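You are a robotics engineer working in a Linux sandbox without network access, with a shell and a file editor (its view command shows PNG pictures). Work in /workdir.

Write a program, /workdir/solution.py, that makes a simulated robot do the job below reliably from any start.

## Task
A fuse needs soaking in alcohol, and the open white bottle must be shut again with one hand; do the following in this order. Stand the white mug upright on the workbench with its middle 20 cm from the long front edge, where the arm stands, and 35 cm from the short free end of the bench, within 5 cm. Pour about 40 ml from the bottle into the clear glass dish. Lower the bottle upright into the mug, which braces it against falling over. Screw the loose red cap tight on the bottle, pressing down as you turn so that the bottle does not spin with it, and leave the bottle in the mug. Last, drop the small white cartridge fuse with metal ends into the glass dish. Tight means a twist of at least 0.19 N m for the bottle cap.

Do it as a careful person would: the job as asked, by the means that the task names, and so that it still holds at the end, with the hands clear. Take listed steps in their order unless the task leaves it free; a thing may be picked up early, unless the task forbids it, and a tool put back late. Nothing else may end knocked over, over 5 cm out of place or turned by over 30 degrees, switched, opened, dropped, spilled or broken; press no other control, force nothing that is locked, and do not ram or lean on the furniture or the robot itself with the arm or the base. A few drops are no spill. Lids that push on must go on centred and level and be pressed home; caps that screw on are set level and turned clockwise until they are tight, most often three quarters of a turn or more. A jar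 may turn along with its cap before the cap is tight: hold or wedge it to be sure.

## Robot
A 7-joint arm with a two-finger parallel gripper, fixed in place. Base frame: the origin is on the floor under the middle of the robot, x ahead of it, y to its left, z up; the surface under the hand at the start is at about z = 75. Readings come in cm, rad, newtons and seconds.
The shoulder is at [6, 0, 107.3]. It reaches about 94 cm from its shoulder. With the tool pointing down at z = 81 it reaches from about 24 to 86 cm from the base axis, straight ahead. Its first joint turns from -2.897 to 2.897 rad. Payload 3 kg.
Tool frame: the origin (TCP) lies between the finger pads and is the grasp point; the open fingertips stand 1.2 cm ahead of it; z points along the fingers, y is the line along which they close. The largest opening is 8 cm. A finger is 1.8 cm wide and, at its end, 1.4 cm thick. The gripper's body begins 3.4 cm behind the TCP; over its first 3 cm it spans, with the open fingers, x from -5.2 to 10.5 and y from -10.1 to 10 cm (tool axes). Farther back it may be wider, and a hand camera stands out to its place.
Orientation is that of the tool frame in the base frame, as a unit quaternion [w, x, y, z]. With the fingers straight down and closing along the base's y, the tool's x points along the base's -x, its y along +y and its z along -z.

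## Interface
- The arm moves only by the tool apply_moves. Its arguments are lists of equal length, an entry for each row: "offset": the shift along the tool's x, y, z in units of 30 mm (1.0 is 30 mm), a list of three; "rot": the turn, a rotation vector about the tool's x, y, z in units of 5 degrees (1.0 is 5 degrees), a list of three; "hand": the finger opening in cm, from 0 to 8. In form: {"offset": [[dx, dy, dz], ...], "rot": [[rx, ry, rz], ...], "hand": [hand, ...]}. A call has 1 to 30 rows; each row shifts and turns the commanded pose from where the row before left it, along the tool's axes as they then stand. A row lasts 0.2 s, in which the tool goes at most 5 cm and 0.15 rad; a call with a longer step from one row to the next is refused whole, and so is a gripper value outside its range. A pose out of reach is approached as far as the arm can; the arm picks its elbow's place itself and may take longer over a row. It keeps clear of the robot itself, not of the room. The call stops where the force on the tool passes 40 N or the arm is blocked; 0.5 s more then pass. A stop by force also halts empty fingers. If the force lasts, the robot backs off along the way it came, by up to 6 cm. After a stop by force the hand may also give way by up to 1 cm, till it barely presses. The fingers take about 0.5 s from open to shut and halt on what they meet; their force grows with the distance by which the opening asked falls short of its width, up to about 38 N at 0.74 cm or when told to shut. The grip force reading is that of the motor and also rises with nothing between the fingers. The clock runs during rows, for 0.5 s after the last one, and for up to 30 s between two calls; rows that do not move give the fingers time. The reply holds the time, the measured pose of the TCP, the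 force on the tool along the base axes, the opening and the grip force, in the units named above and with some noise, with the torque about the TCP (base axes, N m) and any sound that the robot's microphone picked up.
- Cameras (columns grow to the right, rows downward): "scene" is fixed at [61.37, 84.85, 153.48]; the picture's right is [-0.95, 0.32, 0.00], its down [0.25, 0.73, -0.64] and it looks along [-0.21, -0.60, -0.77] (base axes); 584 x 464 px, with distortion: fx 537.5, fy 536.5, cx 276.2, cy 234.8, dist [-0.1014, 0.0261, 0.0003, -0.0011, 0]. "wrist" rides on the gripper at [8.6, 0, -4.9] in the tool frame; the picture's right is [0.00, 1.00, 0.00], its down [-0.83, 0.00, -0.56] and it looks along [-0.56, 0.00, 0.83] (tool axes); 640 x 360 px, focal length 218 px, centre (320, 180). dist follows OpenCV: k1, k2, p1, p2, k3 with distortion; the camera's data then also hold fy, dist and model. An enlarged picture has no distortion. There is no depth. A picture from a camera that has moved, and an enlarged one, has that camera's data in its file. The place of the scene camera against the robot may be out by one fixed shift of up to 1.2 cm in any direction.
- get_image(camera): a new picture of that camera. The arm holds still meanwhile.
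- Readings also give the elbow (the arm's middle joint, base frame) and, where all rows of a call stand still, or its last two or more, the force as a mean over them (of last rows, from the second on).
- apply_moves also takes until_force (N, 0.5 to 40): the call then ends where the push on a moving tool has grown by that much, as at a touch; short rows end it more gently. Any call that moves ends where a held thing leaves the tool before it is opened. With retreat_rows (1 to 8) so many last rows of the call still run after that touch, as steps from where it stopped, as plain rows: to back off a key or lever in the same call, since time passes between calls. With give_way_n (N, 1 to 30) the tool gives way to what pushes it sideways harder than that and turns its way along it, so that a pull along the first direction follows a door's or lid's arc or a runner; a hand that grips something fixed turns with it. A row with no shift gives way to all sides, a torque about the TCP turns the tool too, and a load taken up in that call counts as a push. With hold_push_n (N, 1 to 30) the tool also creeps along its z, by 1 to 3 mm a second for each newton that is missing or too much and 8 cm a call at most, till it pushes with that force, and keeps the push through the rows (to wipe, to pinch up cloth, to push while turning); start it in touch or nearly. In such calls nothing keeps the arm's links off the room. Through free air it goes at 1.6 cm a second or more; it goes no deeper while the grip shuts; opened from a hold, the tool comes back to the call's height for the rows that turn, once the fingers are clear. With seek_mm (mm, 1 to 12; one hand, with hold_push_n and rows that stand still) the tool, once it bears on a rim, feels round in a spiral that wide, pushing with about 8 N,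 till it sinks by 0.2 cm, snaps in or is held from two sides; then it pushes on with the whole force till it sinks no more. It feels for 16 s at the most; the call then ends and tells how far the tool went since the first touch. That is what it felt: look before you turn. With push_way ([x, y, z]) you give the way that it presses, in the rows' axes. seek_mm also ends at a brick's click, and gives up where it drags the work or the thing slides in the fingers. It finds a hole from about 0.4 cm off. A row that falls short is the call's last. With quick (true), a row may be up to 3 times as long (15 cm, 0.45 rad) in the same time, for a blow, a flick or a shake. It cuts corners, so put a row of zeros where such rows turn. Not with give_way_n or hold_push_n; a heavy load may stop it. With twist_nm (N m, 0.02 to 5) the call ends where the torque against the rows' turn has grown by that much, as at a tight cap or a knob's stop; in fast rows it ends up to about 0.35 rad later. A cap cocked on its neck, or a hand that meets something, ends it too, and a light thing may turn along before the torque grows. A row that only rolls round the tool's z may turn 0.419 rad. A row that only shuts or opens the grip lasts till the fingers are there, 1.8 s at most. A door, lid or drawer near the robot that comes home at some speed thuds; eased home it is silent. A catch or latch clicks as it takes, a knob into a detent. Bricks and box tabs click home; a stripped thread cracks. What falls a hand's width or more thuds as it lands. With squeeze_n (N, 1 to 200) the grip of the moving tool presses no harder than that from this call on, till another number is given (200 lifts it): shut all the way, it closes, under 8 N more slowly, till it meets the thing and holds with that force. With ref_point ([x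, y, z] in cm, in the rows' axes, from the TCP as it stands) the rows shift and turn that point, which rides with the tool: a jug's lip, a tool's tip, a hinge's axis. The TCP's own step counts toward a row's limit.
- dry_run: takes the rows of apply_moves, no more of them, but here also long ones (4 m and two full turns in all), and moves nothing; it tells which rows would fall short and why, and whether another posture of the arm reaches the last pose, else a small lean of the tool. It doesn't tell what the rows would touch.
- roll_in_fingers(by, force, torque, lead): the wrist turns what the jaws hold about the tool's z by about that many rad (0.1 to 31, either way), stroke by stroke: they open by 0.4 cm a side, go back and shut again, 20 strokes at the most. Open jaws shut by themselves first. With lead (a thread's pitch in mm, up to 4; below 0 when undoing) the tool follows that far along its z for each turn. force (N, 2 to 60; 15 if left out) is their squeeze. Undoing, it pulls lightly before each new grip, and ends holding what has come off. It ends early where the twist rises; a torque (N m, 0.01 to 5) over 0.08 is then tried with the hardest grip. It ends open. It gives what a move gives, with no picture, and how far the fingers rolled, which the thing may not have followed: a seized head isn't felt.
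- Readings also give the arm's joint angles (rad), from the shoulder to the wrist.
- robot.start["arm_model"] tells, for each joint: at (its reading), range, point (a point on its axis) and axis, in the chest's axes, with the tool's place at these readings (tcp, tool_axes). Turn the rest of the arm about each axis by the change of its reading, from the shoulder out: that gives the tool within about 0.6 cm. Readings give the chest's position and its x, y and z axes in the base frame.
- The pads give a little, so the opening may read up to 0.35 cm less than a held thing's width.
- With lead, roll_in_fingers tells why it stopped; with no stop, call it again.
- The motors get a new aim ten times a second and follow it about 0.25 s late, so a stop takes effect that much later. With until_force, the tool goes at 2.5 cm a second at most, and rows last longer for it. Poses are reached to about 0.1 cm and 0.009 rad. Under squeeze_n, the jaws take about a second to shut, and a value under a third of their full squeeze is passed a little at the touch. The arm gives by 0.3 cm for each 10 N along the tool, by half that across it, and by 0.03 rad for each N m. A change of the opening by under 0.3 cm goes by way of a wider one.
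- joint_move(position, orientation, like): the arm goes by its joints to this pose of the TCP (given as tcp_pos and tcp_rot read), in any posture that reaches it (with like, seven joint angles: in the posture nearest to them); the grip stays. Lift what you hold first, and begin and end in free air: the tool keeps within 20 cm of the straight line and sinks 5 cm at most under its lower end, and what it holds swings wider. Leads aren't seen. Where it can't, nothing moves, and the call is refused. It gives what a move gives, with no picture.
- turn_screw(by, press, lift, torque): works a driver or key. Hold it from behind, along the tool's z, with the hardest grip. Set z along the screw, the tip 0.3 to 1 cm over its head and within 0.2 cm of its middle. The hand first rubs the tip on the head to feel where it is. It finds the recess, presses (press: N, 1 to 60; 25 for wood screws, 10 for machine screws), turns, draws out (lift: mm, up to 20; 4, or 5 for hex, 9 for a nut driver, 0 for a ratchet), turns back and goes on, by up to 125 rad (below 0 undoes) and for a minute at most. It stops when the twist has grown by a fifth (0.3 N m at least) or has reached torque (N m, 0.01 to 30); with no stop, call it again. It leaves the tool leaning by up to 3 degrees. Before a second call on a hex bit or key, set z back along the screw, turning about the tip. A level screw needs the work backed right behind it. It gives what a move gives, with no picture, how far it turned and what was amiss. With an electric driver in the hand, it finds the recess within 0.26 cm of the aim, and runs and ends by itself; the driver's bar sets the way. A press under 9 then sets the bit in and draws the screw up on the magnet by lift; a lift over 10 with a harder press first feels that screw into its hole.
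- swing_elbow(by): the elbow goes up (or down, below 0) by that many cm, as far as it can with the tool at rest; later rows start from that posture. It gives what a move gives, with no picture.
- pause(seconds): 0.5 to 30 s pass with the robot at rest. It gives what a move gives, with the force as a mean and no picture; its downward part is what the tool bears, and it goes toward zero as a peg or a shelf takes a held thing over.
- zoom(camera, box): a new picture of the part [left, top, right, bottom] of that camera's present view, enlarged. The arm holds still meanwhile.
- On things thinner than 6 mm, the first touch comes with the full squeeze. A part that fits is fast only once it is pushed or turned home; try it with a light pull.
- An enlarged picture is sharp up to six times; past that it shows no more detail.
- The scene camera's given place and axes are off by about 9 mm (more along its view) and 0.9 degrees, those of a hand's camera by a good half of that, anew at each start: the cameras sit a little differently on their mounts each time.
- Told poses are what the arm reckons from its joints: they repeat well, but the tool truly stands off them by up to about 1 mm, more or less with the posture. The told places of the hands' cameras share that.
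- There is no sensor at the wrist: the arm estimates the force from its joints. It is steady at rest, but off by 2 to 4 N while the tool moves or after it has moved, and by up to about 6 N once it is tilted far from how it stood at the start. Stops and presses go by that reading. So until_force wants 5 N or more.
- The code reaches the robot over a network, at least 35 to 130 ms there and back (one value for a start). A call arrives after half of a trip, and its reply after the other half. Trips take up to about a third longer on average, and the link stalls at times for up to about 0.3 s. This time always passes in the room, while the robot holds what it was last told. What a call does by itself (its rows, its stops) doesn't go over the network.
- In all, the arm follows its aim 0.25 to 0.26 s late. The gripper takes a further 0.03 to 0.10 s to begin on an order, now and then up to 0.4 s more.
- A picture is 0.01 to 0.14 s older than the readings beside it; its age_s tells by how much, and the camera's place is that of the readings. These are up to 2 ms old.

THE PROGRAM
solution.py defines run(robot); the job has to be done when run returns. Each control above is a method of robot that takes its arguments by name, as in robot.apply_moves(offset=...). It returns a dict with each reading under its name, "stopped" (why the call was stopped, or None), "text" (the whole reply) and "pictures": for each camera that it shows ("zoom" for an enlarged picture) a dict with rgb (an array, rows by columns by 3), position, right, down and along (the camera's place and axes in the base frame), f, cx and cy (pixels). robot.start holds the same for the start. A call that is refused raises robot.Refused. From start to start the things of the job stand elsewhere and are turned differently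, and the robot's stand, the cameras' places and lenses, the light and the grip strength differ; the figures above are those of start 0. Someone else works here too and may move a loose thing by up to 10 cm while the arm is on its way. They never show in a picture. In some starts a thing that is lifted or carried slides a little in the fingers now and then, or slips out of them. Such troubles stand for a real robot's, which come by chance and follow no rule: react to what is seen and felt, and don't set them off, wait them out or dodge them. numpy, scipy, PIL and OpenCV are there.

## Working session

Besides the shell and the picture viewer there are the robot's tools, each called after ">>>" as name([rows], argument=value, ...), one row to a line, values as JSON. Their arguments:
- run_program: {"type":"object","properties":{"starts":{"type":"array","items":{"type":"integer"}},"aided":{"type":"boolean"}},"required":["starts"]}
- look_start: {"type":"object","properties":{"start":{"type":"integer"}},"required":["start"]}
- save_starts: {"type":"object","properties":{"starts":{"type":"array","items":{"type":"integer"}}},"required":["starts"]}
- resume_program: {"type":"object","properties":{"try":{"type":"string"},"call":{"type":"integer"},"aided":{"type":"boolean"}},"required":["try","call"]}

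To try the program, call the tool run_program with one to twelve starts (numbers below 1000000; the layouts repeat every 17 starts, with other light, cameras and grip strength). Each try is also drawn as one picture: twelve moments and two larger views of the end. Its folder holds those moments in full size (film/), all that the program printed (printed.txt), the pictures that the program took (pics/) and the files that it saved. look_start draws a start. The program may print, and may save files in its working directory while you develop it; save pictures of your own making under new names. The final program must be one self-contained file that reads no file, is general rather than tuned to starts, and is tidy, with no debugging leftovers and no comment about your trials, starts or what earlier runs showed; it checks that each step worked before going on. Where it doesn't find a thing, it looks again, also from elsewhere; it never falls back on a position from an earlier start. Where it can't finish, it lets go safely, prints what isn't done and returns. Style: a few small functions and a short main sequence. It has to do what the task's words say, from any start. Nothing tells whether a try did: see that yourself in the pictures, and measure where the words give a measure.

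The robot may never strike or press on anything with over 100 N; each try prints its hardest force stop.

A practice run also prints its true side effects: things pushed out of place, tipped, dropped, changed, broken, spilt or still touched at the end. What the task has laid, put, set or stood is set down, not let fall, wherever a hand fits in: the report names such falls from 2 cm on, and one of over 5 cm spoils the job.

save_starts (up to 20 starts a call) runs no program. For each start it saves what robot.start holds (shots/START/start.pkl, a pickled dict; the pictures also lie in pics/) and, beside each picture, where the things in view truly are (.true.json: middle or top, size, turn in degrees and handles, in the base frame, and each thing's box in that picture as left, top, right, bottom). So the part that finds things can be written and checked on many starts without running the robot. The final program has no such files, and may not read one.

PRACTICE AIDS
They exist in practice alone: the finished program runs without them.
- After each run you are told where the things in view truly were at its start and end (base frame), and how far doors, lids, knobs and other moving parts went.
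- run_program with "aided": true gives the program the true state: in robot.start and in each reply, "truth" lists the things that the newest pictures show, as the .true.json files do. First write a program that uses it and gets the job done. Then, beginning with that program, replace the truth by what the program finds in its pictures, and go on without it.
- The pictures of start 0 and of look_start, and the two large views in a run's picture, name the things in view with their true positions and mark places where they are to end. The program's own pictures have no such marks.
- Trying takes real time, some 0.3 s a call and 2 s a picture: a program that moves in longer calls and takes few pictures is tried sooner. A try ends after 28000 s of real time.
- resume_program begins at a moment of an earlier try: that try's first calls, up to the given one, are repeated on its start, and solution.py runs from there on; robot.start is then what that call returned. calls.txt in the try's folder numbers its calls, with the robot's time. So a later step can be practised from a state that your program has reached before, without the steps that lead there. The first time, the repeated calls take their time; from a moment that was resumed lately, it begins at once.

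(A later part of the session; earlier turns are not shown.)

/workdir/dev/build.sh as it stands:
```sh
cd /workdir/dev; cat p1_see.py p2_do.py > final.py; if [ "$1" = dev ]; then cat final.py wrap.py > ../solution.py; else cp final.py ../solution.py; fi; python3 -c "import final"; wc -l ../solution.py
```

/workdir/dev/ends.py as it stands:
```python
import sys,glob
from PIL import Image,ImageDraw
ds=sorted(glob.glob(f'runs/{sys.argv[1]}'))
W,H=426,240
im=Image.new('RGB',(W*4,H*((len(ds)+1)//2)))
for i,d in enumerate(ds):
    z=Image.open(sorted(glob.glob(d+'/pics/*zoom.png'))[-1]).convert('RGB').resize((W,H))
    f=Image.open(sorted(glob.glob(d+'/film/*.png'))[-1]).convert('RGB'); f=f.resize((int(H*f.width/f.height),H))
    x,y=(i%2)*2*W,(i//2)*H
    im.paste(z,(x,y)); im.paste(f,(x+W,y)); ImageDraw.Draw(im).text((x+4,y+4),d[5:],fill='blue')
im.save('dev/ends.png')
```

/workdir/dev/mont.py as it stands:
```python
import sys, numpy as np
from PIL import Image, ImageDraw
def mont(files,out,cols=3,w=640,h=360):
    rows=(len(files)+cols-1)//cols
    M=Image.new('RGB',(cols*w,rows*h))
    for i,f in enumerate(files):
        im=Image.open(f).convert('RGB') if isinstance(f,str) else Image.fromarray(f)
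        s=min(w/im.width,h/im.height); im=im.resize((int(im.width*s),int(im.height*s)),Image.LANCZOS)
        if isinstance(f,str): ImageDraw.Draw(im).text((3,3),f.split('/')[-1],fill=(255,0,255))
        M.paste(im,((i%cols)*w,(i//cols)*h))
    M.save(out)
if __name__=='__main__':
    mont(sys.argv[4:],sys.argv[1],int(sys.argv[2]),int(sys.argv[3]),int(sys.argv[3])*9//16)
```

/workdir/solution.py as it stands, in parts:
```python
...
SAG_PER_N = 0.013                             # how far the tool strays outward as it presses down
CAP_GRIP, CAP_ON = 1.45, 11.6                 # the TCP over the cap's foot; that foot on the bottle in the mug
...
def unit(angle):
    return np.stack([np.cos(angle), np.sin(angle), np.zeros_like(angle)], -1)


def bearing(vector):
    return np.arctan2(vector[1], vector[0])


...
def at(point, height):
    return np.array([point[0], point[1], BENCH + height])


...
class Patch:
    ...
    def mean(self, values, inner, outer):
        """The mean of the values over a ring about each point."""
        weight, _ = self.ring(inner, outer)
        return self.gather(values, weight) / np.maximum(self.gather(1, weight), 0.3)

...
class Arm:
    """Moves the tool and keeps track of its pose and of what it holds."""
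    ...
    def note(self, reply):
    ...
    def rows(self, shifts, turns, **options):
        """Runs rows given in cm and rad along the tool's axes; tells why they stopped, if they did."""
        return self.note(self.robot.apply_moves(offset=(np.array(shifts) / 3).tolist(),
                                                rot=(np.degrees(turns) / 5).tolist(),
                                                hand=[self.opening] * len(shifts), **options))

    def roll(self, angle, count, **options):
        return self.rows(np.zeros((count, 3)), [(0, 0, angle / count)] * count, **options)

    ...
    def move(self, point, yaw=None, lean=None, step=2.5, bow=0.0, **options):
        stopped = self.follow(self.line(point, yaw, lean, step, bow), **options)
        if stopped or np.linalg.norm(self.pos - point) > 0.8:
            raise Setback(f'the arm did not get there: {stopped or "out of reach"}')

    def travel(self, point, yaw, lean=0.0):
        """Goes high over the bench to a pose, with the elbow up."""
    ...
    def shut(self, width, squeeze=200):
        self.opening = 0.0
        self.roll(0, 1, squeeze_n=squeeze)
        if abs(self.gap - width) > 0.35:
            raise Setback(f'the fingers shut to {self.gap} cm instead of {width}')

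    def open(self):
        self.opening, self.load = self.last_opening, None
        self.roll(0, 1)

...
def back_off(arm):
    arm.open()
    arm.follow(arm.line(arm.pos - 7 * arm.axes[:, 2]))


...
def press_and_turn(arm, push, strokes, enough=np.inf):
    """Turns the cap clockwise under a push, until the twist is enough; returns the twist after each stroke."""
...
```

>>> run_program(starts=[111,112,113,114,115,116,117,118,119,120,121,122])

```text
start 111: the program ran to its end; ended at 363 s after 246 calls; force stops 0; side effects: none; picture: runs/027_start111/film.png
truly, at the start (base frame, cm): mug middle [72.7, 22.2, 79.7], turned 131.0 degrees; workbench top top [87.7, 38.2, 75.0], turned -135.0 degrees; alcohol bottle middle [58.5, 48.7, 80.9], turned 82.0 degrees; glass dish middle [46.7, 37.9, 76.6], turned 124.0 degrees; cartridge fuse middle [38.9, 41.7, 75.3], turned -135.0 degrees; bottle cap middle [50.9, 29.7, 75.7], turned -135.0 degrees
truly, at the end (base frame, cm): mug middle [35.5, 59.8, 79.7], turned 128.0 degrees; workbench top top [87.7, 38.2, 75.0], turned -135.0 degrees; alcohol bottle middle [36.8, 58.4, 81.6], turned -22.0 degrees; glass dish middle [46.7, 37.9, 76.6], turned 124.0 degrees; bottle cap middle [36.8, 58.4, 87.1], turned -62.0 degrees; solder wire dispenser middle [71.6, 39.5, 75.8], turned 47.0 degrees; controller board middle [68.6, 54.5, 75.8], turned -38.0 degrees; sensor board middle [77.8, 45.3, 75.6], turned -51.0 degrees; cross screwdriver middle [56.9, 69.0, 76.5], turned -130.0 degrees; antistatic brush middle [68.0, 69.5, 75.6], turned -127.0 degrees
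truly, parts that move: fume extractor switch turns from -12 (shut) to 12 (open) degrees: -12 at the start, -12 to -12 on the way, -12 at the end; extractor rotor turns from 0 (shut) to 360 (open) degrees: 0 at the start, 0 to 0 on the way, 0 at the end
The dish holds about 38 ml.
All done.

start 112: the program ran to its end; ended at 401 s after 260 calls; force stops 0; side effects: none; picture: runs/027_start112/film.png
truly, at the start (base frame, cm): mug middle [65.2, 24.0, 79.7], turned 20.0 degrees; workbench top top [87.7, 45.3, 75.0], turned -135.0 degrees; alcohol bottle middle [55.9, 59.1, 80.9], turned -20.0 degrees; glass dish middle [60.2, 46.5, 76.6], turned -116.0 degrees; cartridge fuse middle [38.9, 48.8, 75.3], turned -135.0 degrees
truly, at the end (base frame, cm): mug middle [36.3, 68.1, 79.7], turned 19.0 degrees; workbench top top [87.7, 45.3, 75.0], turned -135.0 degrees; alcohol bottle middle [34.7, 67.5, 81.6], turned -117.0 degrees; glass dish middle [60.2, 46.5, 76.6], turned -116.0 degrees; solder wire dispenser middle [71.6, 46.6, 75.8], turned 47.0 degrees; controller board middle [68.6, 61.5, 75.8], turned -38.0 degrees; sensor board middle [77.8, 52.3, 75.6], turned -51.0 degrees; fume extractor switch middle [89.5, 59.4, 88.3], turned to -12.0 degrees (shut -12.0, open 12.0); bottle cap middle [34.7, 67.5, 87.1], turned -32.0 degrees; extractor rotor middle [88.2, 64.2, 81.5], turned to 0.0 degrees (shut 0.0, open 360.0); fume extractor middle [88.7, 64.7, 82.4], turned -45.0 degrees; soldering iron middle [93.1, 52.2, 79.4], turned -45.0 degrees; cross screwdriver middle [56.9, 76.0, 76.5], turned -130.0 degrees; antistatic brush middle [68.0, 76.5, 75.6], turned -127.0 degrees; soldering iron cord middle [92.6, 37.7, 75.7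]; soldering iron stand middle [95.1, 54.1, 77.9], turned -135.0 degrees
truly, parts that move: fume extractor switch turns from -12 (shut) to 12 (open) degrees: -12 at the start, -12 to -12 on the way, -12 at the end; extractor rotor turns from 0 (shut) to 360 (open) degrees: 0 at the start, 0 to 0 on the way, 0 at the end
The dish holds about 42 ml.
All done.

start 113: the program ran to its end; ended at 375 s after 257 calls; force stops 0; side effects: none; picture: runs/027_start113/film.png
truly, at the start (base frame, cm): mug middle [58.2, 22.0, 79.7], turned 39.0 degrees; workbench top top [80.6, 45.3, 75.0], turned -135.0 degrees; alcohol bottle middle [36.9, 52.3, 80.9], turned 121.0 degrees; glass dish middle [53.4, 33.7, 76.6], turned 14.0 degrees; cartridge fuse middle [31.8, 48.8, 75.3], turned -135.0 degrees; bottle cap middle [43.8, 36.8, 75.7], turned -135.0 degrees
truly, at the end (base frame, cm): mug middle [29.4, 67.6, 79.7], turned 40.0 degrees; workbench top top [80.6, 45.3, 75.0], turned -135.0 degrees; alcohol bottle middle [28.0, 66.2, 81.6], turned 18.0 degrees; glass dish middle [53.4, 33.7, 76.6], turned 14.0 degrees; solder wire dispenser middle [64.6, 46.5, 75.8], turned 47.0 degrees; sensor board middle [70.7, 52.3, 75.6], turned -51.0 degrees; controller board middle [61.5, 61.5, 75.8], turned -38.0 degrees; soldering iron cord middle [85.5, 37.7, 75.7]; fume extractor switch middle [82.5, 59.4, 88.3], turned to -12.0 degrees (shut -12.0, open 12.0); soldering iron middle [86.0, 52.2, 79.4], turned -45.0 degrees; bottle cap middle [28.0, 66.2, 87.1], turned -1.0 degrees
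truly, parts that move: fume extractor switch turns from -12 (shut) to 12 (open) degrees: -12 at the start, -12 to -12 on the way, -12 at the end; extractor rotor turns from 0 (shut) to 360 (open) degrees: 0 at the start, 0 to 0 on the way, 0 at the end
The dish holds about 37 ml.
All done.

start 114: the program ran to its end; ended at 383 s after 257 calls; force stops 0; side effects: none; picture: runs/027_start114/film.png
truly, at the start (base frame, cm): mug middle [70.3, 25.6, 79.7], turned -47.0 degrees; workbench top top [87.7, 45.3, 75.0], turned -135.0 degrees; alcohol bottle middle [44.7, 60.2, 80.9], turned 174.0 degrees; glass dish middle [63.7, 41.1, 76.6], turned -102.0 degrees; cartridge fuse middle [38.9, 48.8, 75.3], turned -135.0 degrees; bottle cap middle [50.9, 36.8, 75.7], turned -135.0 degrees
truly, at the end (base frame, cm): mug middle [35.5, 66.1, 79.7], turned -45.0 degrees; workbench top top [87.7, 45.3, 75.0], turned -135.0 degrees; alcohol bottle middle [34.7, 67.4, 81.6], turned 88.0 degrees; glass dish middle [63.7, 41.1, 76.6], turned -102.0 degrees; solder wire dispenser middle [71.6, 46.5, 75.8], turned 47.0 degrees; sensor board middle [77.8, 52.3, 75.6], turned -51.0 degrees; controller board middle [68.6, 61.5, 75.8], turned -38.0 degrees; soldering iron middle [93.1, 52.2, 79.4], turned -45.0 degrees; soldering iron cord middle [92.6, 37.7, 75.7]; extractor rotor middle [88.2, 64.2, 81.5], turned to 0.0 degrees (shut 0.0, open 360.0); fume extractor middle [88.7, 64.7, 82.4], turned -45.0 degrees; bottle cap middle [34.7, 67.4, 87.1], turned -27.0 degrees; soldering iron stand middle [95.1, 54.1, 77.9], turned -135.0 degrees; antistatic brush middle [68.0, 76.5, 75.6], turned -127.0 degrees; cross screwdriver middle [56.9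, 76.0, 76.5], turned -130.0 degrees
truly, parts that move: fume extractor switch turns from -12 (shut) to 12 (open) degrees: -12 at the start, -12 to -12 on the way, -12 at the end; extractor rotor turns from 0 (shut) to 360 (open) degrees: 0 at the start, 0 to 0 on the way, 0 at the end; temperature knob turns from 0 (shut) to 240 (open) degrees: 0 at the start, 0 to 0 on the way, 0 at the end
The dish holds about 41 ml.
All done.

start 115: the program ran to its end; ended at 364 s after 237 calls; force stops 0; side effects: none; picture: runs/027_start115/film.png
truly, at the start (base frame, cm): mug middle [63.8, 27.6, 79.7], turned 106.0 degrees; workbench top top [84.1, 48.8, 75.0], turned -135.0 degrees; alcohol bottle middle [50.4, 50.4, 80.9], turned -26.0 degrees; glass dish middle [58.0, 43.9, 76.6], turned -135.0 degrees; cartridge fuse middle [35.3, 52.3, 75.3], turned -135.0 degrees; bottle cap middle [47.4, 40.3, 75.7], turned -135.0 degrees
truly, at the end (base frame, cm): mug middle [32.4, 71.1, 79.7], turned 103.0 degrees; workbench top top [84.1, 48.8, 75.0], turned -135.0 degrees; alcohol bottle middle [32.9, 69.2, 81.6], turned -125.0 degrees; glass dish middle [58.0, 43.9, 76.6], turned -135.0 degrees; solder wire dispenser middle [68.1, 50.1, 75.8], turned 47.0 degrees; sensor board middle [74.2, 55.9, 75.6], turned -51.0 degrees; controller board middle [65.0, 65.1, 75.8], turned -38.0 degrees; fume extractor switch middle [86.0, 63.0, 88.3], turned to -12.0 degrees (shut -12.0, open 12.0); bottle cap middle [32.9, 69.2, 87.1], turned -34.0 degrees; soldering iron middle [89.6, 55.7, 79.4], turned -45.0 degrees; soldering iron cord middle [89.0, 41.3, 75.7]; extractor rotor middle [84.7, 67.8, 81.5], turned to 0.0 degrees (shut 0.0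, open 360.0); fume extractor middle [85.2, 68.3, 82.4], turned -45.0 degrees; antistatic brush middle [64.5, 80.1, 75.6], turned -127.0 degrees; soldering iron stand middle [91.6, 57.6, 77.9], turned -135.0 degrees; cross screwdriver middle [53.4, 79.6, 76.5], turned -130.0 degrees
truly, parts that move: fume extractor switch turns from -12 (shut) to 12 (open) degrees: -12 at the start, -12 to -12 on the way, -12 at the end; extractor rotor turns from 0 (shut) to 360 (open) degrees: 0 at the start, 0 to 0 on the way, 0 at the end
The dish holds about 42 ml.
All done.

start 116: the program ran to its end; ended at 354 s after 239 calls; force stops 0; side effects: none; picture: runs/027_start116/film.png
truly, at the start (base frame, cm): mug middle [56.4, 16.1, 79.7], turned -66.0 degrees; workbench top top [80.6, 38.2, 75.0], turned -135.0 degrees; alcohol bottle middle [45.9, 43.1, 80.9], turned -47.0 degrees; glass dish middle [59.8, 31.8, 76.6], turned -80.0 degrees; cartridge fuse middle [31.8, 41.7, 75.3], turned -135.0 degrees
truly, at the end (base frame, cm): mug middle [29.0, 59.4, 79.7], turned -66.0 degrees; workbench top top [80.6, 38.2, 75.0], turned -135.0 degrees; alcohol bottle middle [28.1, 61.0, 81.6], turned -140.0 degrees; glass dish middle [59.8, 31.8, 76.6], turned -80.0 degrees; solder wire dispenser middle [64.6, 39.5, 75.8], turned 47.0 degrees; sensor board middle [70.7, 45.3, 75.6], turned -51.0 degrees; fume extractor switch middle [82.4, 52.3, 88.3], turned to -12.0 degrees (shut -12.0, open 12.0); controller board middle [61.5, 54.5, 75.8], turned -38.0 degrees; soldering iron middle [86.0, 45.1, 79.4], turned -45.0 degrees; soldering iron cord middle [85.5, 30.7, 75.7]; extractor rotor middle [81.2, 57.2, 81.5], turned to 0.0 degrees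 (shut 0.0, open 360.0); fume extractor middle [81.7, 57.6, 82.4], turned -45.0 degrees; soldering iron stand middle [88.0, 47.0, 77.9], turned -135.0 degrees; antistatic brush middle [60.9, 69.5, 75.6], turned -127.0 degrees; bottle cap middle [28.1, 61.0, 87.1], turned -20.0 degrees
truly, parts that move: fume extractor switch turns from -12 (shut) to 12 (open) degrees: -12 at the start, -12 to -12 on the way, -12 at the end; extractor rotor turns from 0 (shut) to 360 (open) degrees: 0 at the start, 0 to 0 on the way, 0 at the end
The dish holds about 41 ml.
All done.

start 117: the program ran to its end; ended at 374 s after 255 calls; force stops 0; side effects: none; picture: runs/027_start117/film.png
truly, at the start (base frame, cm): mug middle [70.9, 28.0, 79.7], turned 27.0 degrees; workbench top top [87.7, 45.3, 75.0], turned -135.0 degrees; alcohol bottle middle [56.9, 56.7, 80.9], turned -15.0 degrees; glass dish middle [61.3, 34.2, 76.6], turned -42.0 degrees; cartridge fuse middle [38.9, 48.8, 75.3], turned -135.0 degrees; bottle cap middle [50.9, 36.8, 75.7], turned -135.0 degrees
truly, at the end (base frame, cm): mug middle [36.0, 67.1, 79.7], turned 25.0 degrees; workbench top top [87.7, 45.3, 75.0], turned -135.0 degrees; alcohol bottle middle [34.3, 66.4, 81.6], turned -116.0 degrees; glass dish middle [61.3, 34.2, 76.6], turned -42.0 degrees; solder wire dispenser middle [71.6, 46.6, 75.8], turned 47.0 degrees; sensor board middle [77.8, 52.3, 75.6], turned -51.0 degrees; controller board middle [68.6, 61.5, 75.8], turned -38.0 degrees; fume extractor switch middle [89.5, 59.4, 88.3], turned to -12.0 degrees (shut -12.0, open 12.0); soldering iron cord middle [92.6, 37.7, 75.7]; soldering iron middle [93.1, 52.2, 79.4], turned -45.0 degrees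; bottle cap middle [34.3, 66.4, 87.1], turned -32.0 degrees; extractor rotor middle [88.2, 64.2, 81.5], turned to 0.0 degrees (shut 0.0, open 360.0); fume extractor middle [88.7, 64.7, 82.4], turned -45.0 degrees
truly, parts that move: fume extractor switch turns from -12 (shut) to 12 (open) degrees: -12 at the start, -12 to -12 on the way, -12 at the end; extractor rotor turns from 0 (shut) to 360 (open) degrees: 0 at the start, 0 to 0 on the way, 0 at the end
The dish holds about 42 ml.
drop_fuse: the fuse has been moved
All done.

start 118: the program ran to its end; ended at 406 s after 277 calls; force stops 0; side effects: none; picture: runs/027_start118/film.png
truly, at the start (base frame, cm): mug middle [72.6, 18.7, 79.7], turned -78.0 degrees; workbench top top [87.7, 38.2, 75.0], turned -135.0 degrees; alcohol bottle middle [49.1, 55.0, 80.9], turned -65.0 degrees; glass dish middle [59.6, 24.7, 76.6], turned 57.0 degrees; cartridge fuse middle [38.9, 41.7, 75.3], turned -135.0 degrees; bottle cap middle [50.9, 29.7, 75.7], turned -135.0 degrees
truly, at the end (base frame, cm): mug middle [35.8, 59.4, 79.7], turned -78.0 degrees; workbench top top [87.7, 38.2, 75.0], turned -135.0 degrees; alcohol bottle middle [34.9, 61.1, 81.6], turned -145.0 degrees; glass dish middle [59.6, 24.7, 76.6], turned 57.0 degrees; solder wire dispenser middle [71.6, 39.5, 75.8], turned 47.0 degrees; sensor board middle [77.8, 45.3, 75.6], turned -51.0 degrees; controller board middle [68.6, 54.5, 75.8], turned -38.0 degrees; soldering iron cord middle [92.6, 30.7, 75.7]; fume extractor switch middle [89.5, 52.3, 88.3], turned to -12.0 degrees (shut -12.0, open 12.0); soldering iron middle [93.1, 45.1, 79.4], turned -45.0 degrees
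truly, parts that move: fume extractor switch turns from -12 (shut) to 12 (open) degrees: -12 at the start, -12 to -12 on the way, -12 at the end; extractor rotor turns from 0 (shut) to 360 (open) degrees: 0 at the start, 0 to 0 on the way, 0 at the end; temperature knob turns from 0 (shut) to 240 (open) degrees: 0 at the start, 0 to 0 on the way, 0 at the end
place_mug: the mug has been moved
The dish holds about 40 ml.
All done.

start 119: the program ran to its end; ended at 380 s after 246 calls; force stops 0; side effects: none; picture: runs/027_start119/film.png
truly, at the start (base frame, cm): mug middle [68.0, 27.9, 79.7], turned -56.0 degrees; workbench top top [80.6, 45.3, 75.0], turned -135.0 degrees; alcohol bottle middle [49.3, 50.4, 80.9], turned -127.0 degrees; glass dish middle [52.3, 31.5, 76.6], turned -153.0 degrees; cartridge fuse middle [31.8, 48.8, 75.3], turned -135.0 degrees; bottle cap middle [43.8, 36.8, 75.7], turned -135.0 degrees
truly, at the end (base frame, cm): mug middle [29.4, 66.3, 79.7], turned -50.0 degrees; workbench top top [80.6, 45.3, 75.0], turned -135.0 degrees; alcohol bottle middle [28.2, 67.6, 81.6], turned 129.0 degrees; glass dish middle [52.3, 31.5, 76.6], turned -153.0 degrees; solder wire dispenser middle [64.5, 46.6, 75.8], turned 47.0 degrees; sensor board middle [70.7, 52.3, 75.6], turned -51.0 degrees; controller board middle [61.5, 61.5, 75.8], turned -38.0 degrees; soldering iron cord middle [85.5, 37.7, 75.7]; fume extractor switch middle [82.4, 59.4, 88.3], turned to -12.0 degrees (shut -12.0, open 12.0); soldering iron middle [86.0, 52.2, 79.4], turned -45.0 degrees
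truly, parts that move: fume extractor switch turns from -12 (shut) to 12 (open) degrees: -12 at the start, -12 to -12 on the way, -12 at the end; extractor rotor turns from 0 (shut) to 360 (open) degrees: 0 at the start, 0 to 0 on the way, 0 at the end; temperature knob turns from 0 (shut) to 240 (open) degrees: 0 at the start, 0 to 0 on the way, 0 at the end
The dish holds about 38 ml.
All done.

start 120: the program ran to its end; ended at 355 s after 237 calls; force stops 0; side effects: none; picture: runs/027_start120/film.png
truly, at the start (base frame, cm): mug middle [63.0, 20.9, 79.7], turned 89.0 degrees; workbench top top [80.6, 38.2, 75.0], turned -135.0 degrees; alcohol bottle middle [50.1, 42.7, 80.9], turned -179.0 degrees; glass dish middle [39.8, 37.4, 76.6], turned -118.0 degrees; cartridge fuse middle [31.8, 41.7, 75.3], turned -135.0 degrees; bottle cap middle [43.8, 29.7, 75.7], turned -135.0 degrees; cross screwdriver middle [49.9, 68.9, 76.5], turned -130.0 degrees
truly, at the end (base frame, cm): mug middle [29.3, 60.7, 79.7], turned 85.0 degrees; workbench top top [80.6, 38.2, 75.0], turned -135.0 degrees; alcohol bottle middle [29.0, 58.8, 81.6], turned 87.0 degrees; glass dish middle [39.8, 37.4, 76.6], turned -118.0 degrees; solder wire dispenser middle [64.6, 39.5, 75.8], turned 47.0 degrees; controller board middle [61.5, 54.4, 75.8], turned -38.0 degrees; sensor board middle [70.7, 45.3, 75.6], turned -51.0 degrees; cross screwdriver middle [49.9, 68.9, 76.5], turned -130.0 degrees; antistatic brush middle [60.9, 69.5, 75.6], turned -127.0 degrees
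truly, parts that move: fume extractor switch turns from -12 (shut) to 12 (open) degrees: -12 at the start, -12 to -12 on the way, -12 at the end; extractor rotor turns from 0 (shut) to 360 (open) degrees: 0 at the start, 0 to 0 on the way, 0 at the end; temperature knob turns from 0 (shut) to 240 (open) degrees: 0 at the start, 0 to 0 on the way, 0 at the end
The dish holds about 41 ml.
All done.

start 121: the program ran to its end; ended at 366 s after 237 calls; force stops 0; side effects: none; picture: runs/027_start121/film.png
truly, at the start (base frame, cm): mug middle [53.7, -25.8, 79.7], turned -73.0 degrees; alcohol bottle middle [74.2, 3.3, 80.9], turned 56.0 degrees; glass dish middle [69.3, -12.2, 76.6], turned -145.0 degrees; cartridge fuse middle [57.0, 12.0, 75.3], turned 180.0 degrees; bottle cap middle [57.0, -5.0, 75.7], turned -180.0 degrees
truly, at the end (base frame, cm): mug middle [67.2, 26.7, 79.7], turned -73.0 degrees; alcohol bottle middle [66.1, 28.7, 81.6], turned -43.0 degrees; glass dish middle [69.3, -12.2, 76.6], turned -145.0 degrees; solder wire dispenser middle [78.6, -12.7, 75.8], turned 2.0 degrees; sensor board middle [87.0, -13.0, 75.6], turned -96.0 degrees; controller board middle [87.0, 0.0, 75.8], turned -83.0 degrees; soldering iron middle [97.8, -23.9, 79.4], turned -90.0 degrees; extractor rotor middle [102.8, -12.0, 81.5], turned to 0.0 degrees (shut 0.0, open 360.0); fume extractor middle [103.5, -12.0, 82.4], turned -90.0 degrees; soldering iron stand middle [100.5, -24.0, 77.9], turned 180.0 degrees; bottle cap middle [66.1, 28.7, 87.1], turned -75.0 degrees; antistatic brush middle [97.2, 11.0, 75.6], turned -172.0 degrees; cross screwdriver middle [89.0, 18.5, 76.5], turned -175.0 degrees
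truly, parts that move: fume extractor switch turns from -12 (shut) to 12 (open) degrees: -12 at the start, -12 to -12 on the way, -12 at the end; extractor rotor turns from 0 (shut) to 360 (open) degrees: 0 at the start, 0 to 0 on the way, 0 at the end
The dish holds about 40 ml.
All done.

start 122: the program ran to its end; ended at 370 s after 252 calls; force stops 0; side effects: none; picture: runs/027_start122/film.png
truly, at the start (base frame, cm): mug middle [54.7, 16.7, 79.7], turned -44.0 degrees; workbench top top [80.6, 38.2, 75.0], turned -135.0 degrees; alcohol bottle middle [50.3, 45.9, 80.9], turned -27.0 degrees; glass dish middle [54.0, 34.9, 76.6], turned 160.0 degrees; cartridge fuse middle [31.8, 41.7, 75.3], turned -135.0 degrees
truly, at the end (base frame, cm): mug middle [29.3, 59.3, 79.7], turned -44.0 degrees; alcohol bottle middle [28.1, 60.4, 81.6], turned -122.0 degrees; glass dish middle [54.0, 34.9, 76.6], turned 160.0 degrees; solder wire dispenser middle [64.6, 39.5, 75.8], turned 47.0 degrees; sensor board middle [70.7, 45.3, 75.6], turned -51.0 degrees; controller board middle [61.5, 54.4, 75.8], turned -38.0 degrees; bottle cap middle [28.1, 60.4, 87.1], turned 2.0 degrees; extractor rotor middle [81.2, 57.1, 81.5], turned to 0.0 degrees (shut 0.0, open 360.0); fume extractor middle [81.7, 57.6, 82.4], turned -45.0 degrees; antistatic brush middle [60.9, 69.5, 75.6], turned -127.0 degrees; cross screwdriver middle [49.9, 68.9, 76.5], turned -130.0 degrees
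truly, parts that move: extractor rotor turns from 0 (shut) to 360 (open) degrees: 0 at the start, 0 to 0 on the way, 0 at the end; fume extractor switch turns from -12 (shut) to 12 (open) degrees: -12 at the start, -12 to -12 on the way, -12 at the end
place_mug: the mug has been moved
The dish holds about 40 ml.
All done.
```

```bash
cd /workdir; python3 dev/ends.py '027*'; python3 - <<'E'
import glob,json,sys
sys.path.insert(0,'dev')
from mont import mont
fs=[]
for s in (117,118,119,120):
    fs+=sorted(glob.glob(f'runs/027_start{s}/film/*.png'))[-2:]
mont(fs,'dev/m.png',4,480,380)
E
```

```text
(no output)
```

View /workdir/dev/ends.png

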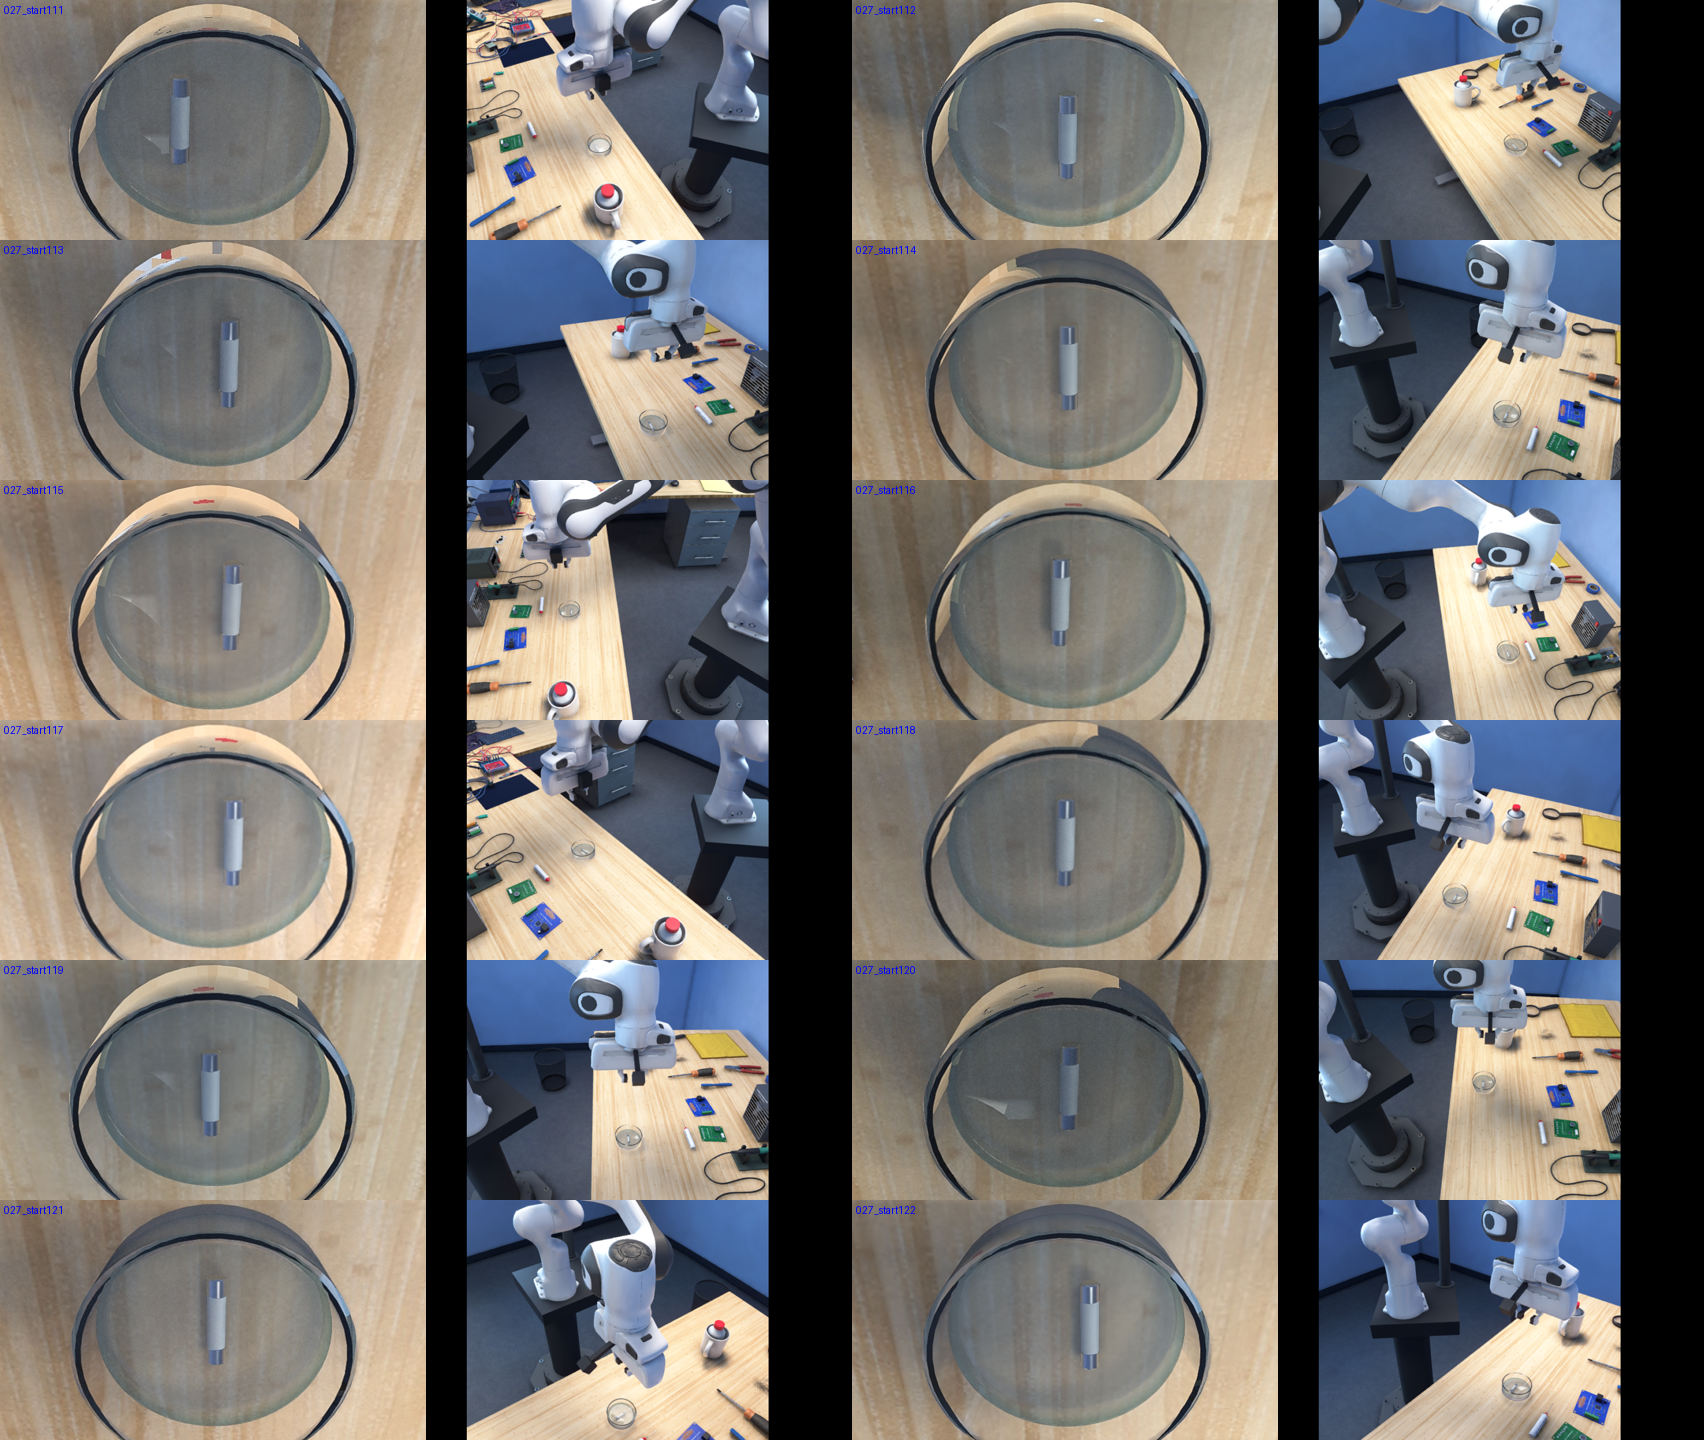

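View /workdir/dev/m.png

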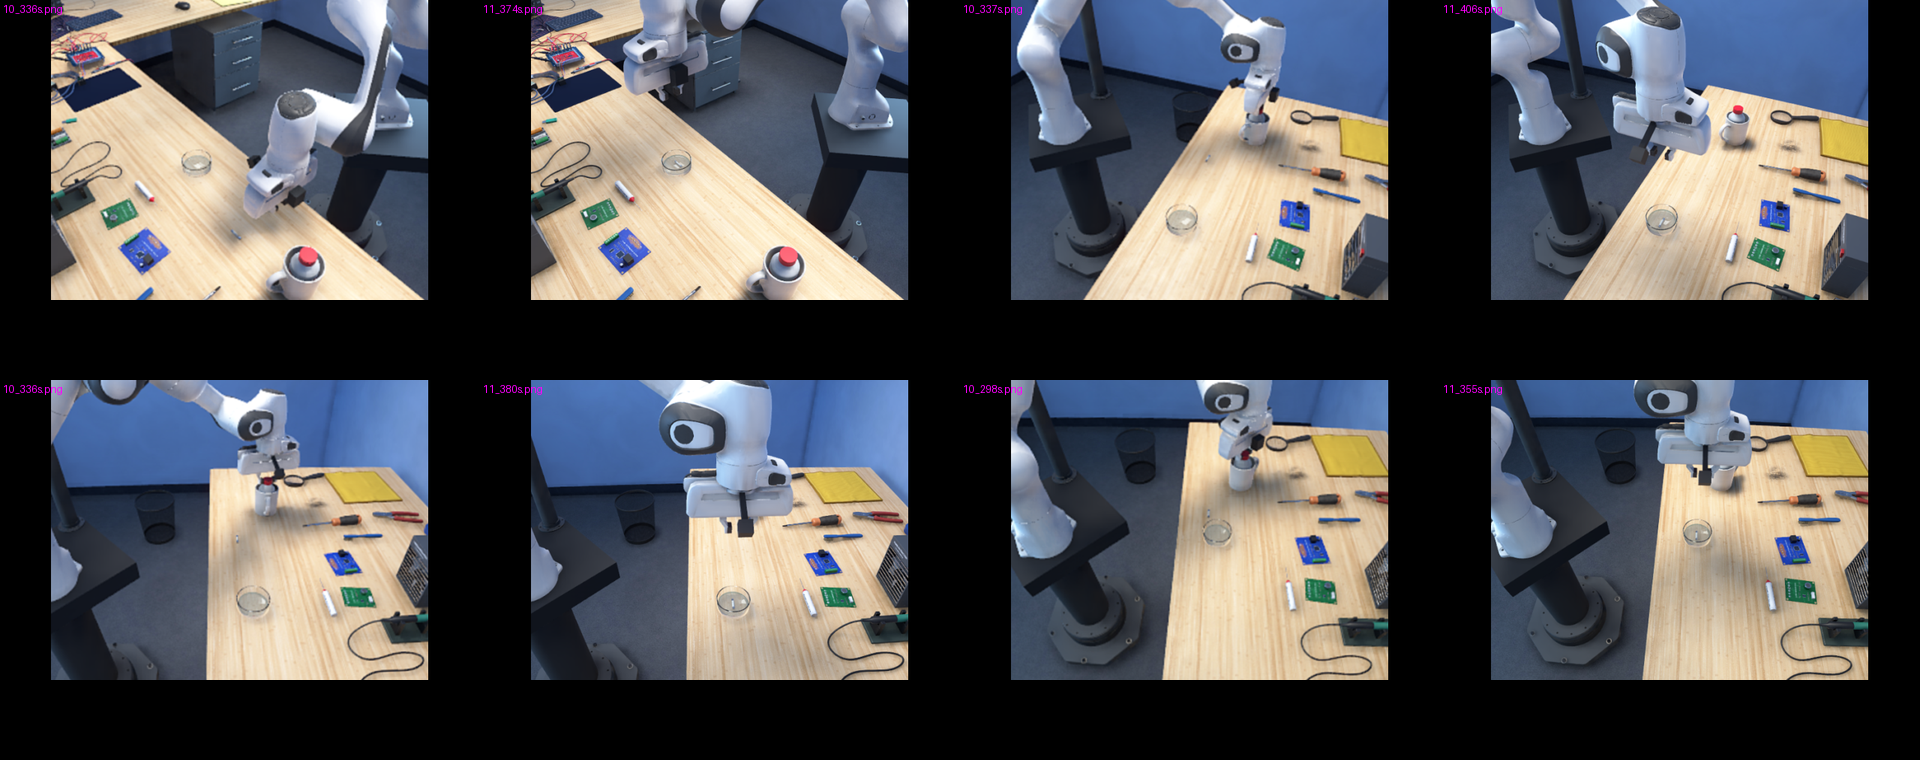

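```bash
cd /workdir/dev; cat > probe_twist.py <<'E'


def run(robot):
    arm = Arm(robot)
    arm.opening = arm.last_opening = 5.2
    def truth():
        T = {t['name']: t for t in robot.get_image(camera='wrist')['truth']}
        return T
    arm.travel(at((28, 52), 34), 1.1, 0.17)
    T = truth(); cap = np.array(T['bottle cap']['centre'], float)
    print('cap', T['bottle cap']['centre'], 'tilt', T['bottle cap'].get('tilt'), 'bottle', T['alcohol bottle']['centre'])
    def rel(tag):
        T = truth()
        print(tag, 'cap', T.get('bottle cap', {}).get('yaw'), 'bottle', T.get('alcohol bottle', {}).get('yaw'))
    rel('before')
    yaw = bearing(cap) + 2.0
    arm.travel(at(cap, 23), yaw)
    def air():
        arm.move(at(cap, CAP_ON + CAP_GRIP + 2.5), yaw)
        o = []
        for _ in range(36):
            arm.roll(np.radians(4), 3); o.append(arm.twist)
        return np.array(o)
    a = air()
    arm.move(at(cap, CAP_ON + CAP_GRIP + 2.5), yaw)
    arm.move(at(cap, CAP_ON + CAP_GRIP - 0.25), yaw, step=0.7)
    t = []
    for part in range(3):
        t += press_and_turn(arm, 30, [4] * 12)[3:]
        arm.move(at(arm.pos, CAP_ON + CAP_GRIP - 0.25))
        rel('after part %d' % part)
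    t = np.array(t)
    print('air %.3f +- %.3f  on cap %.3f +- %.3f  twist %.3f' % (a.mean(), a.std() / 6, t.mean(), t.std() / 27 ** .5, t.mean() - a.mean()))
    back_off(arm)
    rel('end')
E
cat final_027.py probe_twist.py > ../solution.py; for s in 118 119 120; do tail -1 ../runs/027_start$s/calls.txt; done
```

```text
277 405.9 s apply_moves
246 380.0 s apply_moves
237 354.7 s apply_moves
```

>>> resume_program(try="027_start119", call=246, aided=true)

```text
start 119: the program ran to its end; ended at 500 s after 100 calls; force stops 0; side effects: none; picture: runs/028_start119/film.png
truly, at the start (base frame, cm): mug middle [68.0, 27.9, 79.7], turned -56.0 degrees; workbench top top [80.6, 45.3, 75.0], turned -135.0 degrees; alcohol bottle middle [49.3, 50.4, 80.9], turned -127.0 degrees; glass dish middle [52.3, 31.5, 76.6], turned -153.0 degrees; cartridge fuse middle [31.8, 48.8, 75.3], turned -135.0 degrees; bottle cap middle [43.8, 36.8, 75.7], turned -135.0 degrees
truly, at the end (base frame, cm): mug middle [29.2, 66.2, 79.7], turned -56.0 degrees; workbench top top [80.6, 45.3, 75.0], turned -135.0 degrees; alcohol bottle middle [28.1, 67.5, 81.6], turned -13.0 degrees; glass dish middle [52.3, 31.5, 76.6], turned -153.0 degrees; bottle cap middle [28.1, 67.5, 87.1], turned 156.0 degrees; cross screwdriver middle [49.8, 76.0, 76.5], turned -130.0 degrees; magnifying glass middle [26.1, 96.9, 75.9], turned -115.0 degrees; antistatic brush middle [60.9, 76.5, 75.6], turned -127.0 degrees; controller board middle [61.5, 61.5, 75.8], turned -38.0 degrees
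truly, parts that move: fume extractor switch turns from -12 (shut) to 12 (open) degrees: -12 at the start, -12 to -12 on the way, -12 at the end; extractor rotor turns from 0 (shut) to 360 (open) degrees: 0 at the start, 0 to 0 on the way, 0 at the end
cap [28.2, 67.6, 87.1] tilt 0 bottle [28.2, 67.6, 81.6]
before cap -61.0 bottle 129.0
after part 0 cap -108.0 bottle 83.0
after part 1 cap -156.0 bottle 35.0
after part 2 cap 156.0 bottle -13.0
air -0.116 +- 0.008  on cap 0.115 +- 0.011  twist 0.231
end cap 156.0 bottle -13.0
```

>>> resume_program(try="027_start120", call=237, aided=true)

```text
start 120: the program ran to its end; ended at 475 s after 100 calls; force stops 0; side effects: none; picture: runs/029_start120/film.png
truly, at the start (base frame, cm): mug middle [63.0, 20.9, 79.7], turned 89.0 degrees; workbench top top [80.6, 38.2, 75.0], turned -135.0 degrees; alcohol bottle middle [50.1, 42.7, 80.9], turned -179.0 degrees; glass dish middle [39.8, 37.4, 76.6], turned -118.0 degrees; cartridge fuse middle [31.8, 41.7, 75.3], turned -135.0 degrees; bottle cap middle [43.8, 29.7, 75.7], turned -135.0 degrees; cross screwdriver middle [49.9, 68.9, 76.5], turned -130.0 degrees
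truly, at the end (base frame, cm): mug middle [29.5, 60.7, 79.7], turned 79.0 degrees; workbench top top [80.6, 38.2, 75.0], turned -135.0 degrees; alcohol bottle middle [28.8, 58.7, 81.6], turned -50.0 degrees; glass dish middle [39.8, 37.4, 76.6], turned -118.0 degrees; bottle cap middle [28.8, 58.7, 87.1], turned 164.0 degrees; cross screwdriver middle [49.9, 68.9, 76.5], turned -130.0 degrees; magnifying glass middle [26.2, 89.8, 75.9], turned -115.0 degrees; antistatic brush middle [60.9, 69.5, 75.6], turned -127.0 degrees; controller board middle [61.5, 54.4, 75.8], turned -38.0 degrees
truly, parts that move: fume extractor switch turns from -12 (shut) to 12 (open) degrees: -12 at the start, -12 to -12 on the way, -12 at the end; extractor rotor turns from 0 (shut) to 360 (open) degrees: 0 at the start, 0 to 0 on the way, 0 at the end
cap [29.0, 58.8, 87.1] tilt 0 bottle [29.0, 58.8, 81.6]
before cap -59.0 bottle 87.0
after part 0 cap -103.0 bottle 43.0
after part 1 cap -150.0 bottle -4.0
after part 2 cap 164.0 bottle -50.0
air -0.027 +- 0.010  on cap 0.179 +- 0.012  twist 0.206
end cap 164.0 bottle -50.0
```

```bash
cd /workdir/dev; cat > probe_twist2.py <<'E'


def run(robot):
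    arm = Arm(robot)
    arm.opening = arm.last_opening = 5.2
    def truth():
        r = robot.get_image(camera='wrist')
        return {t['name']: t for t in r['truth']}, r
    arm.travel(at((28, 52), 34), 1.1, 0.17)
    T, _ = truth(); cap = np.array(T['bottle cap']['centre'], float)
    def rel():
        T, _ = truth()
        return (T['alcohol bottle']['yaw'] - T['bottle cap']['yaw']) % 360
    print('rel', rel())
    yaw = bearing(cap) + 2.4
    arm.travel(at(cap, 23), yaw)
    def stroke(angle, count, down=0.0, **o):
        return robot.apply_moves(offset=[[0, 0, down / 3 / count]] * count, rot=[[0, 0, angle / 5 / count]] * count, hand=[arm.opening] * count, **o)
    def series(n, **o):
        out = []
        for _ in range(n):
            r = stroke(5, 3, **o); row = [r['wrist_torque'][2]]
            for s in (0.5, 1, 3):
                r = robot.pause(seconds=s); row.append(r['wrist_torque'][2])
            out.append(row + [r['force'][2]])
        arm.note(r)
        return np.round(np.mean(out, 0), 3)
    arm.move(at(cap, CAP_ON + CAP_GRIP + 2.5), yaw)
    print('air', series(12))
    arm.move(at(cap, CAP_ON + CAP_GRIP + 2.5), yaw)
    arm.move(at(cap, CAP_ON + CAP_GRIP - 0.25), yaw, step=0.7)
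    sag = SAG_PER_N * 30 * unit(bearing(arm.pos))
    arm.shut(3.25)
    arm.rows([-sag @ arm.axes / 8] * 8, np.zeros((8, 3)), hold_push_n=30)
    print('cap', series(12, hold_push_n=30), 'rel', rel(), 'z', arm.pos[2])
    arm.rows([sag @ arm.axes / 6] * 6, np.zeros((6, 3)), hold_push_n=2); arm.open()
    arm.move(at(arm.pos, CAP_ON + CAP_GRIP - 0.25), yaw)
    arm.shut(3.25)
    arm.rows([-sag @ arm.axes / 8] * 8, np.zeros((8, 3)), hold_push_n=30)
    for down in (0, 0.06, 0.06, 0.06, 0.04):
        r = stroke(2, 3, down); o = []
        for _ in range(4):
            if r['stopped']: break
            r = stroke(4, 4); o.append((r['force'][2], r['wrist_torque'][2], r['tcp_pos'][2]))
        print('down', down, o, 'rel', rel(), r['stopped'], r['grasp_force'])
        if r['stopped']: break
    arm.note(r)
    arm.rows([sag @ arm.axes / 6] * 6, np.zeros((6, 3)), hold_push_n=2)
    back_off(arm)
    print('rel', rel())
E
cat final_027.py probe_twist2.py > ../solution.py
```

```text
(no output)
```

>>> resume_program(try="027_start120", call=237, aided=true)

```text
start 120: the program ran to its end; ended at 591 s after 145 calls; force stops 0; side effects: none; picture: runs/030_start120/film.png
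truly, at the start (base frame, cm): mug middle [63.0, 20.9, 79.7], turned 89.0 degrees; workbench top top [80.6, 38.2, 75.0], turned -135.0 degrees; alcohol bottle middle [50.1, 42.7, 80.9], turned -179.0 degrees; glass dish middle [39.8, 37.4, 76.6], turned -118.0 degrees; cartridge fuse middle [31.8, 41.7, 75.3], turned -135.0 degrees; bottle cap middle [43.8, 29.7, 75.7], turned -135.0 degrees; cross screwdriver middle [49.9, 68.9, 76.5], turned -130.0 degrees
truly, at the end (base frame, cm): mug middle [29.5, 60.8, 79.7], turned 77.0 degrees; workbench top top [80.6, 38.2, 75.0], turned -135.0 degrees; alcohol bottle middle [29.0, 58.9, 81.6], turned -60.0 degrees; glass dish middle [39.8, 37.4, 76.6], turned -118.0 degrees; bottle cap middle [29.0, 58.9, 87.1], turned 154.0 degrees; cross screwdriver middle [49.9, 68.9, 76.5], turned -130.0 degrees; magnifying glass middle [26.2, 89.8, 75.9], turned -115.0 degrees; antistatic brush middle [60.9, 69.5, 75.6], turned -127.0 degrees; controller board middle [61.5, 54.4, 75.8], turned -38.0 degrees
rel 146.0
air [-0.095 -0.097 -0.092 -0.094 -0.758]
cap [ 0.135 -0.032 -0.082 -0.086 29.483] rel 147.0 z 87.51
down 0 [(29.9, 0.25, 87.54), (29.8, 0.13, 87.54), (30.8, 0.13, 87.54), (28.7, 0.09, 87.57)] rel 147.0 None 36.1
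down 0.06 [(29.3, 0.07, 87.56), (28.7, 0.11, 87.56), (30.3, 0.18, 87.55), (29.1, 0.21, 87.55)] rel 146.0 None 36.0
down 0.06 [(31.9, 0.19, 87.55), (31.6, 0.2, 87.55), (30.7, 0.12, 87.55), (31.7, 0.08, 87.54)] rel 146.0 None 36.1
down 0.06 [(31.2, 0.1, 87.54), (31.2, 0.04, 87.54), (31.2, 0.06, 87.54), (32.1, 0.05, 87.54)] rel 147.0 None 36.0
down 0.04 [(32.2, 0.12, 87.54), (32.4, 0.13, 87.54), (33.4, 0.14, 87.54), (31.6, 0.11, 87.54)] rel 147.0 None 35.7
rel 146.0
```

```bash
cd /workdir/dev; sh build.sh; cmp ../solution.py final_027.py && cmp ../solution.py ../runs/027_start111/solution.py && echo restored
```

```text
864 ../solution.py
restored
```

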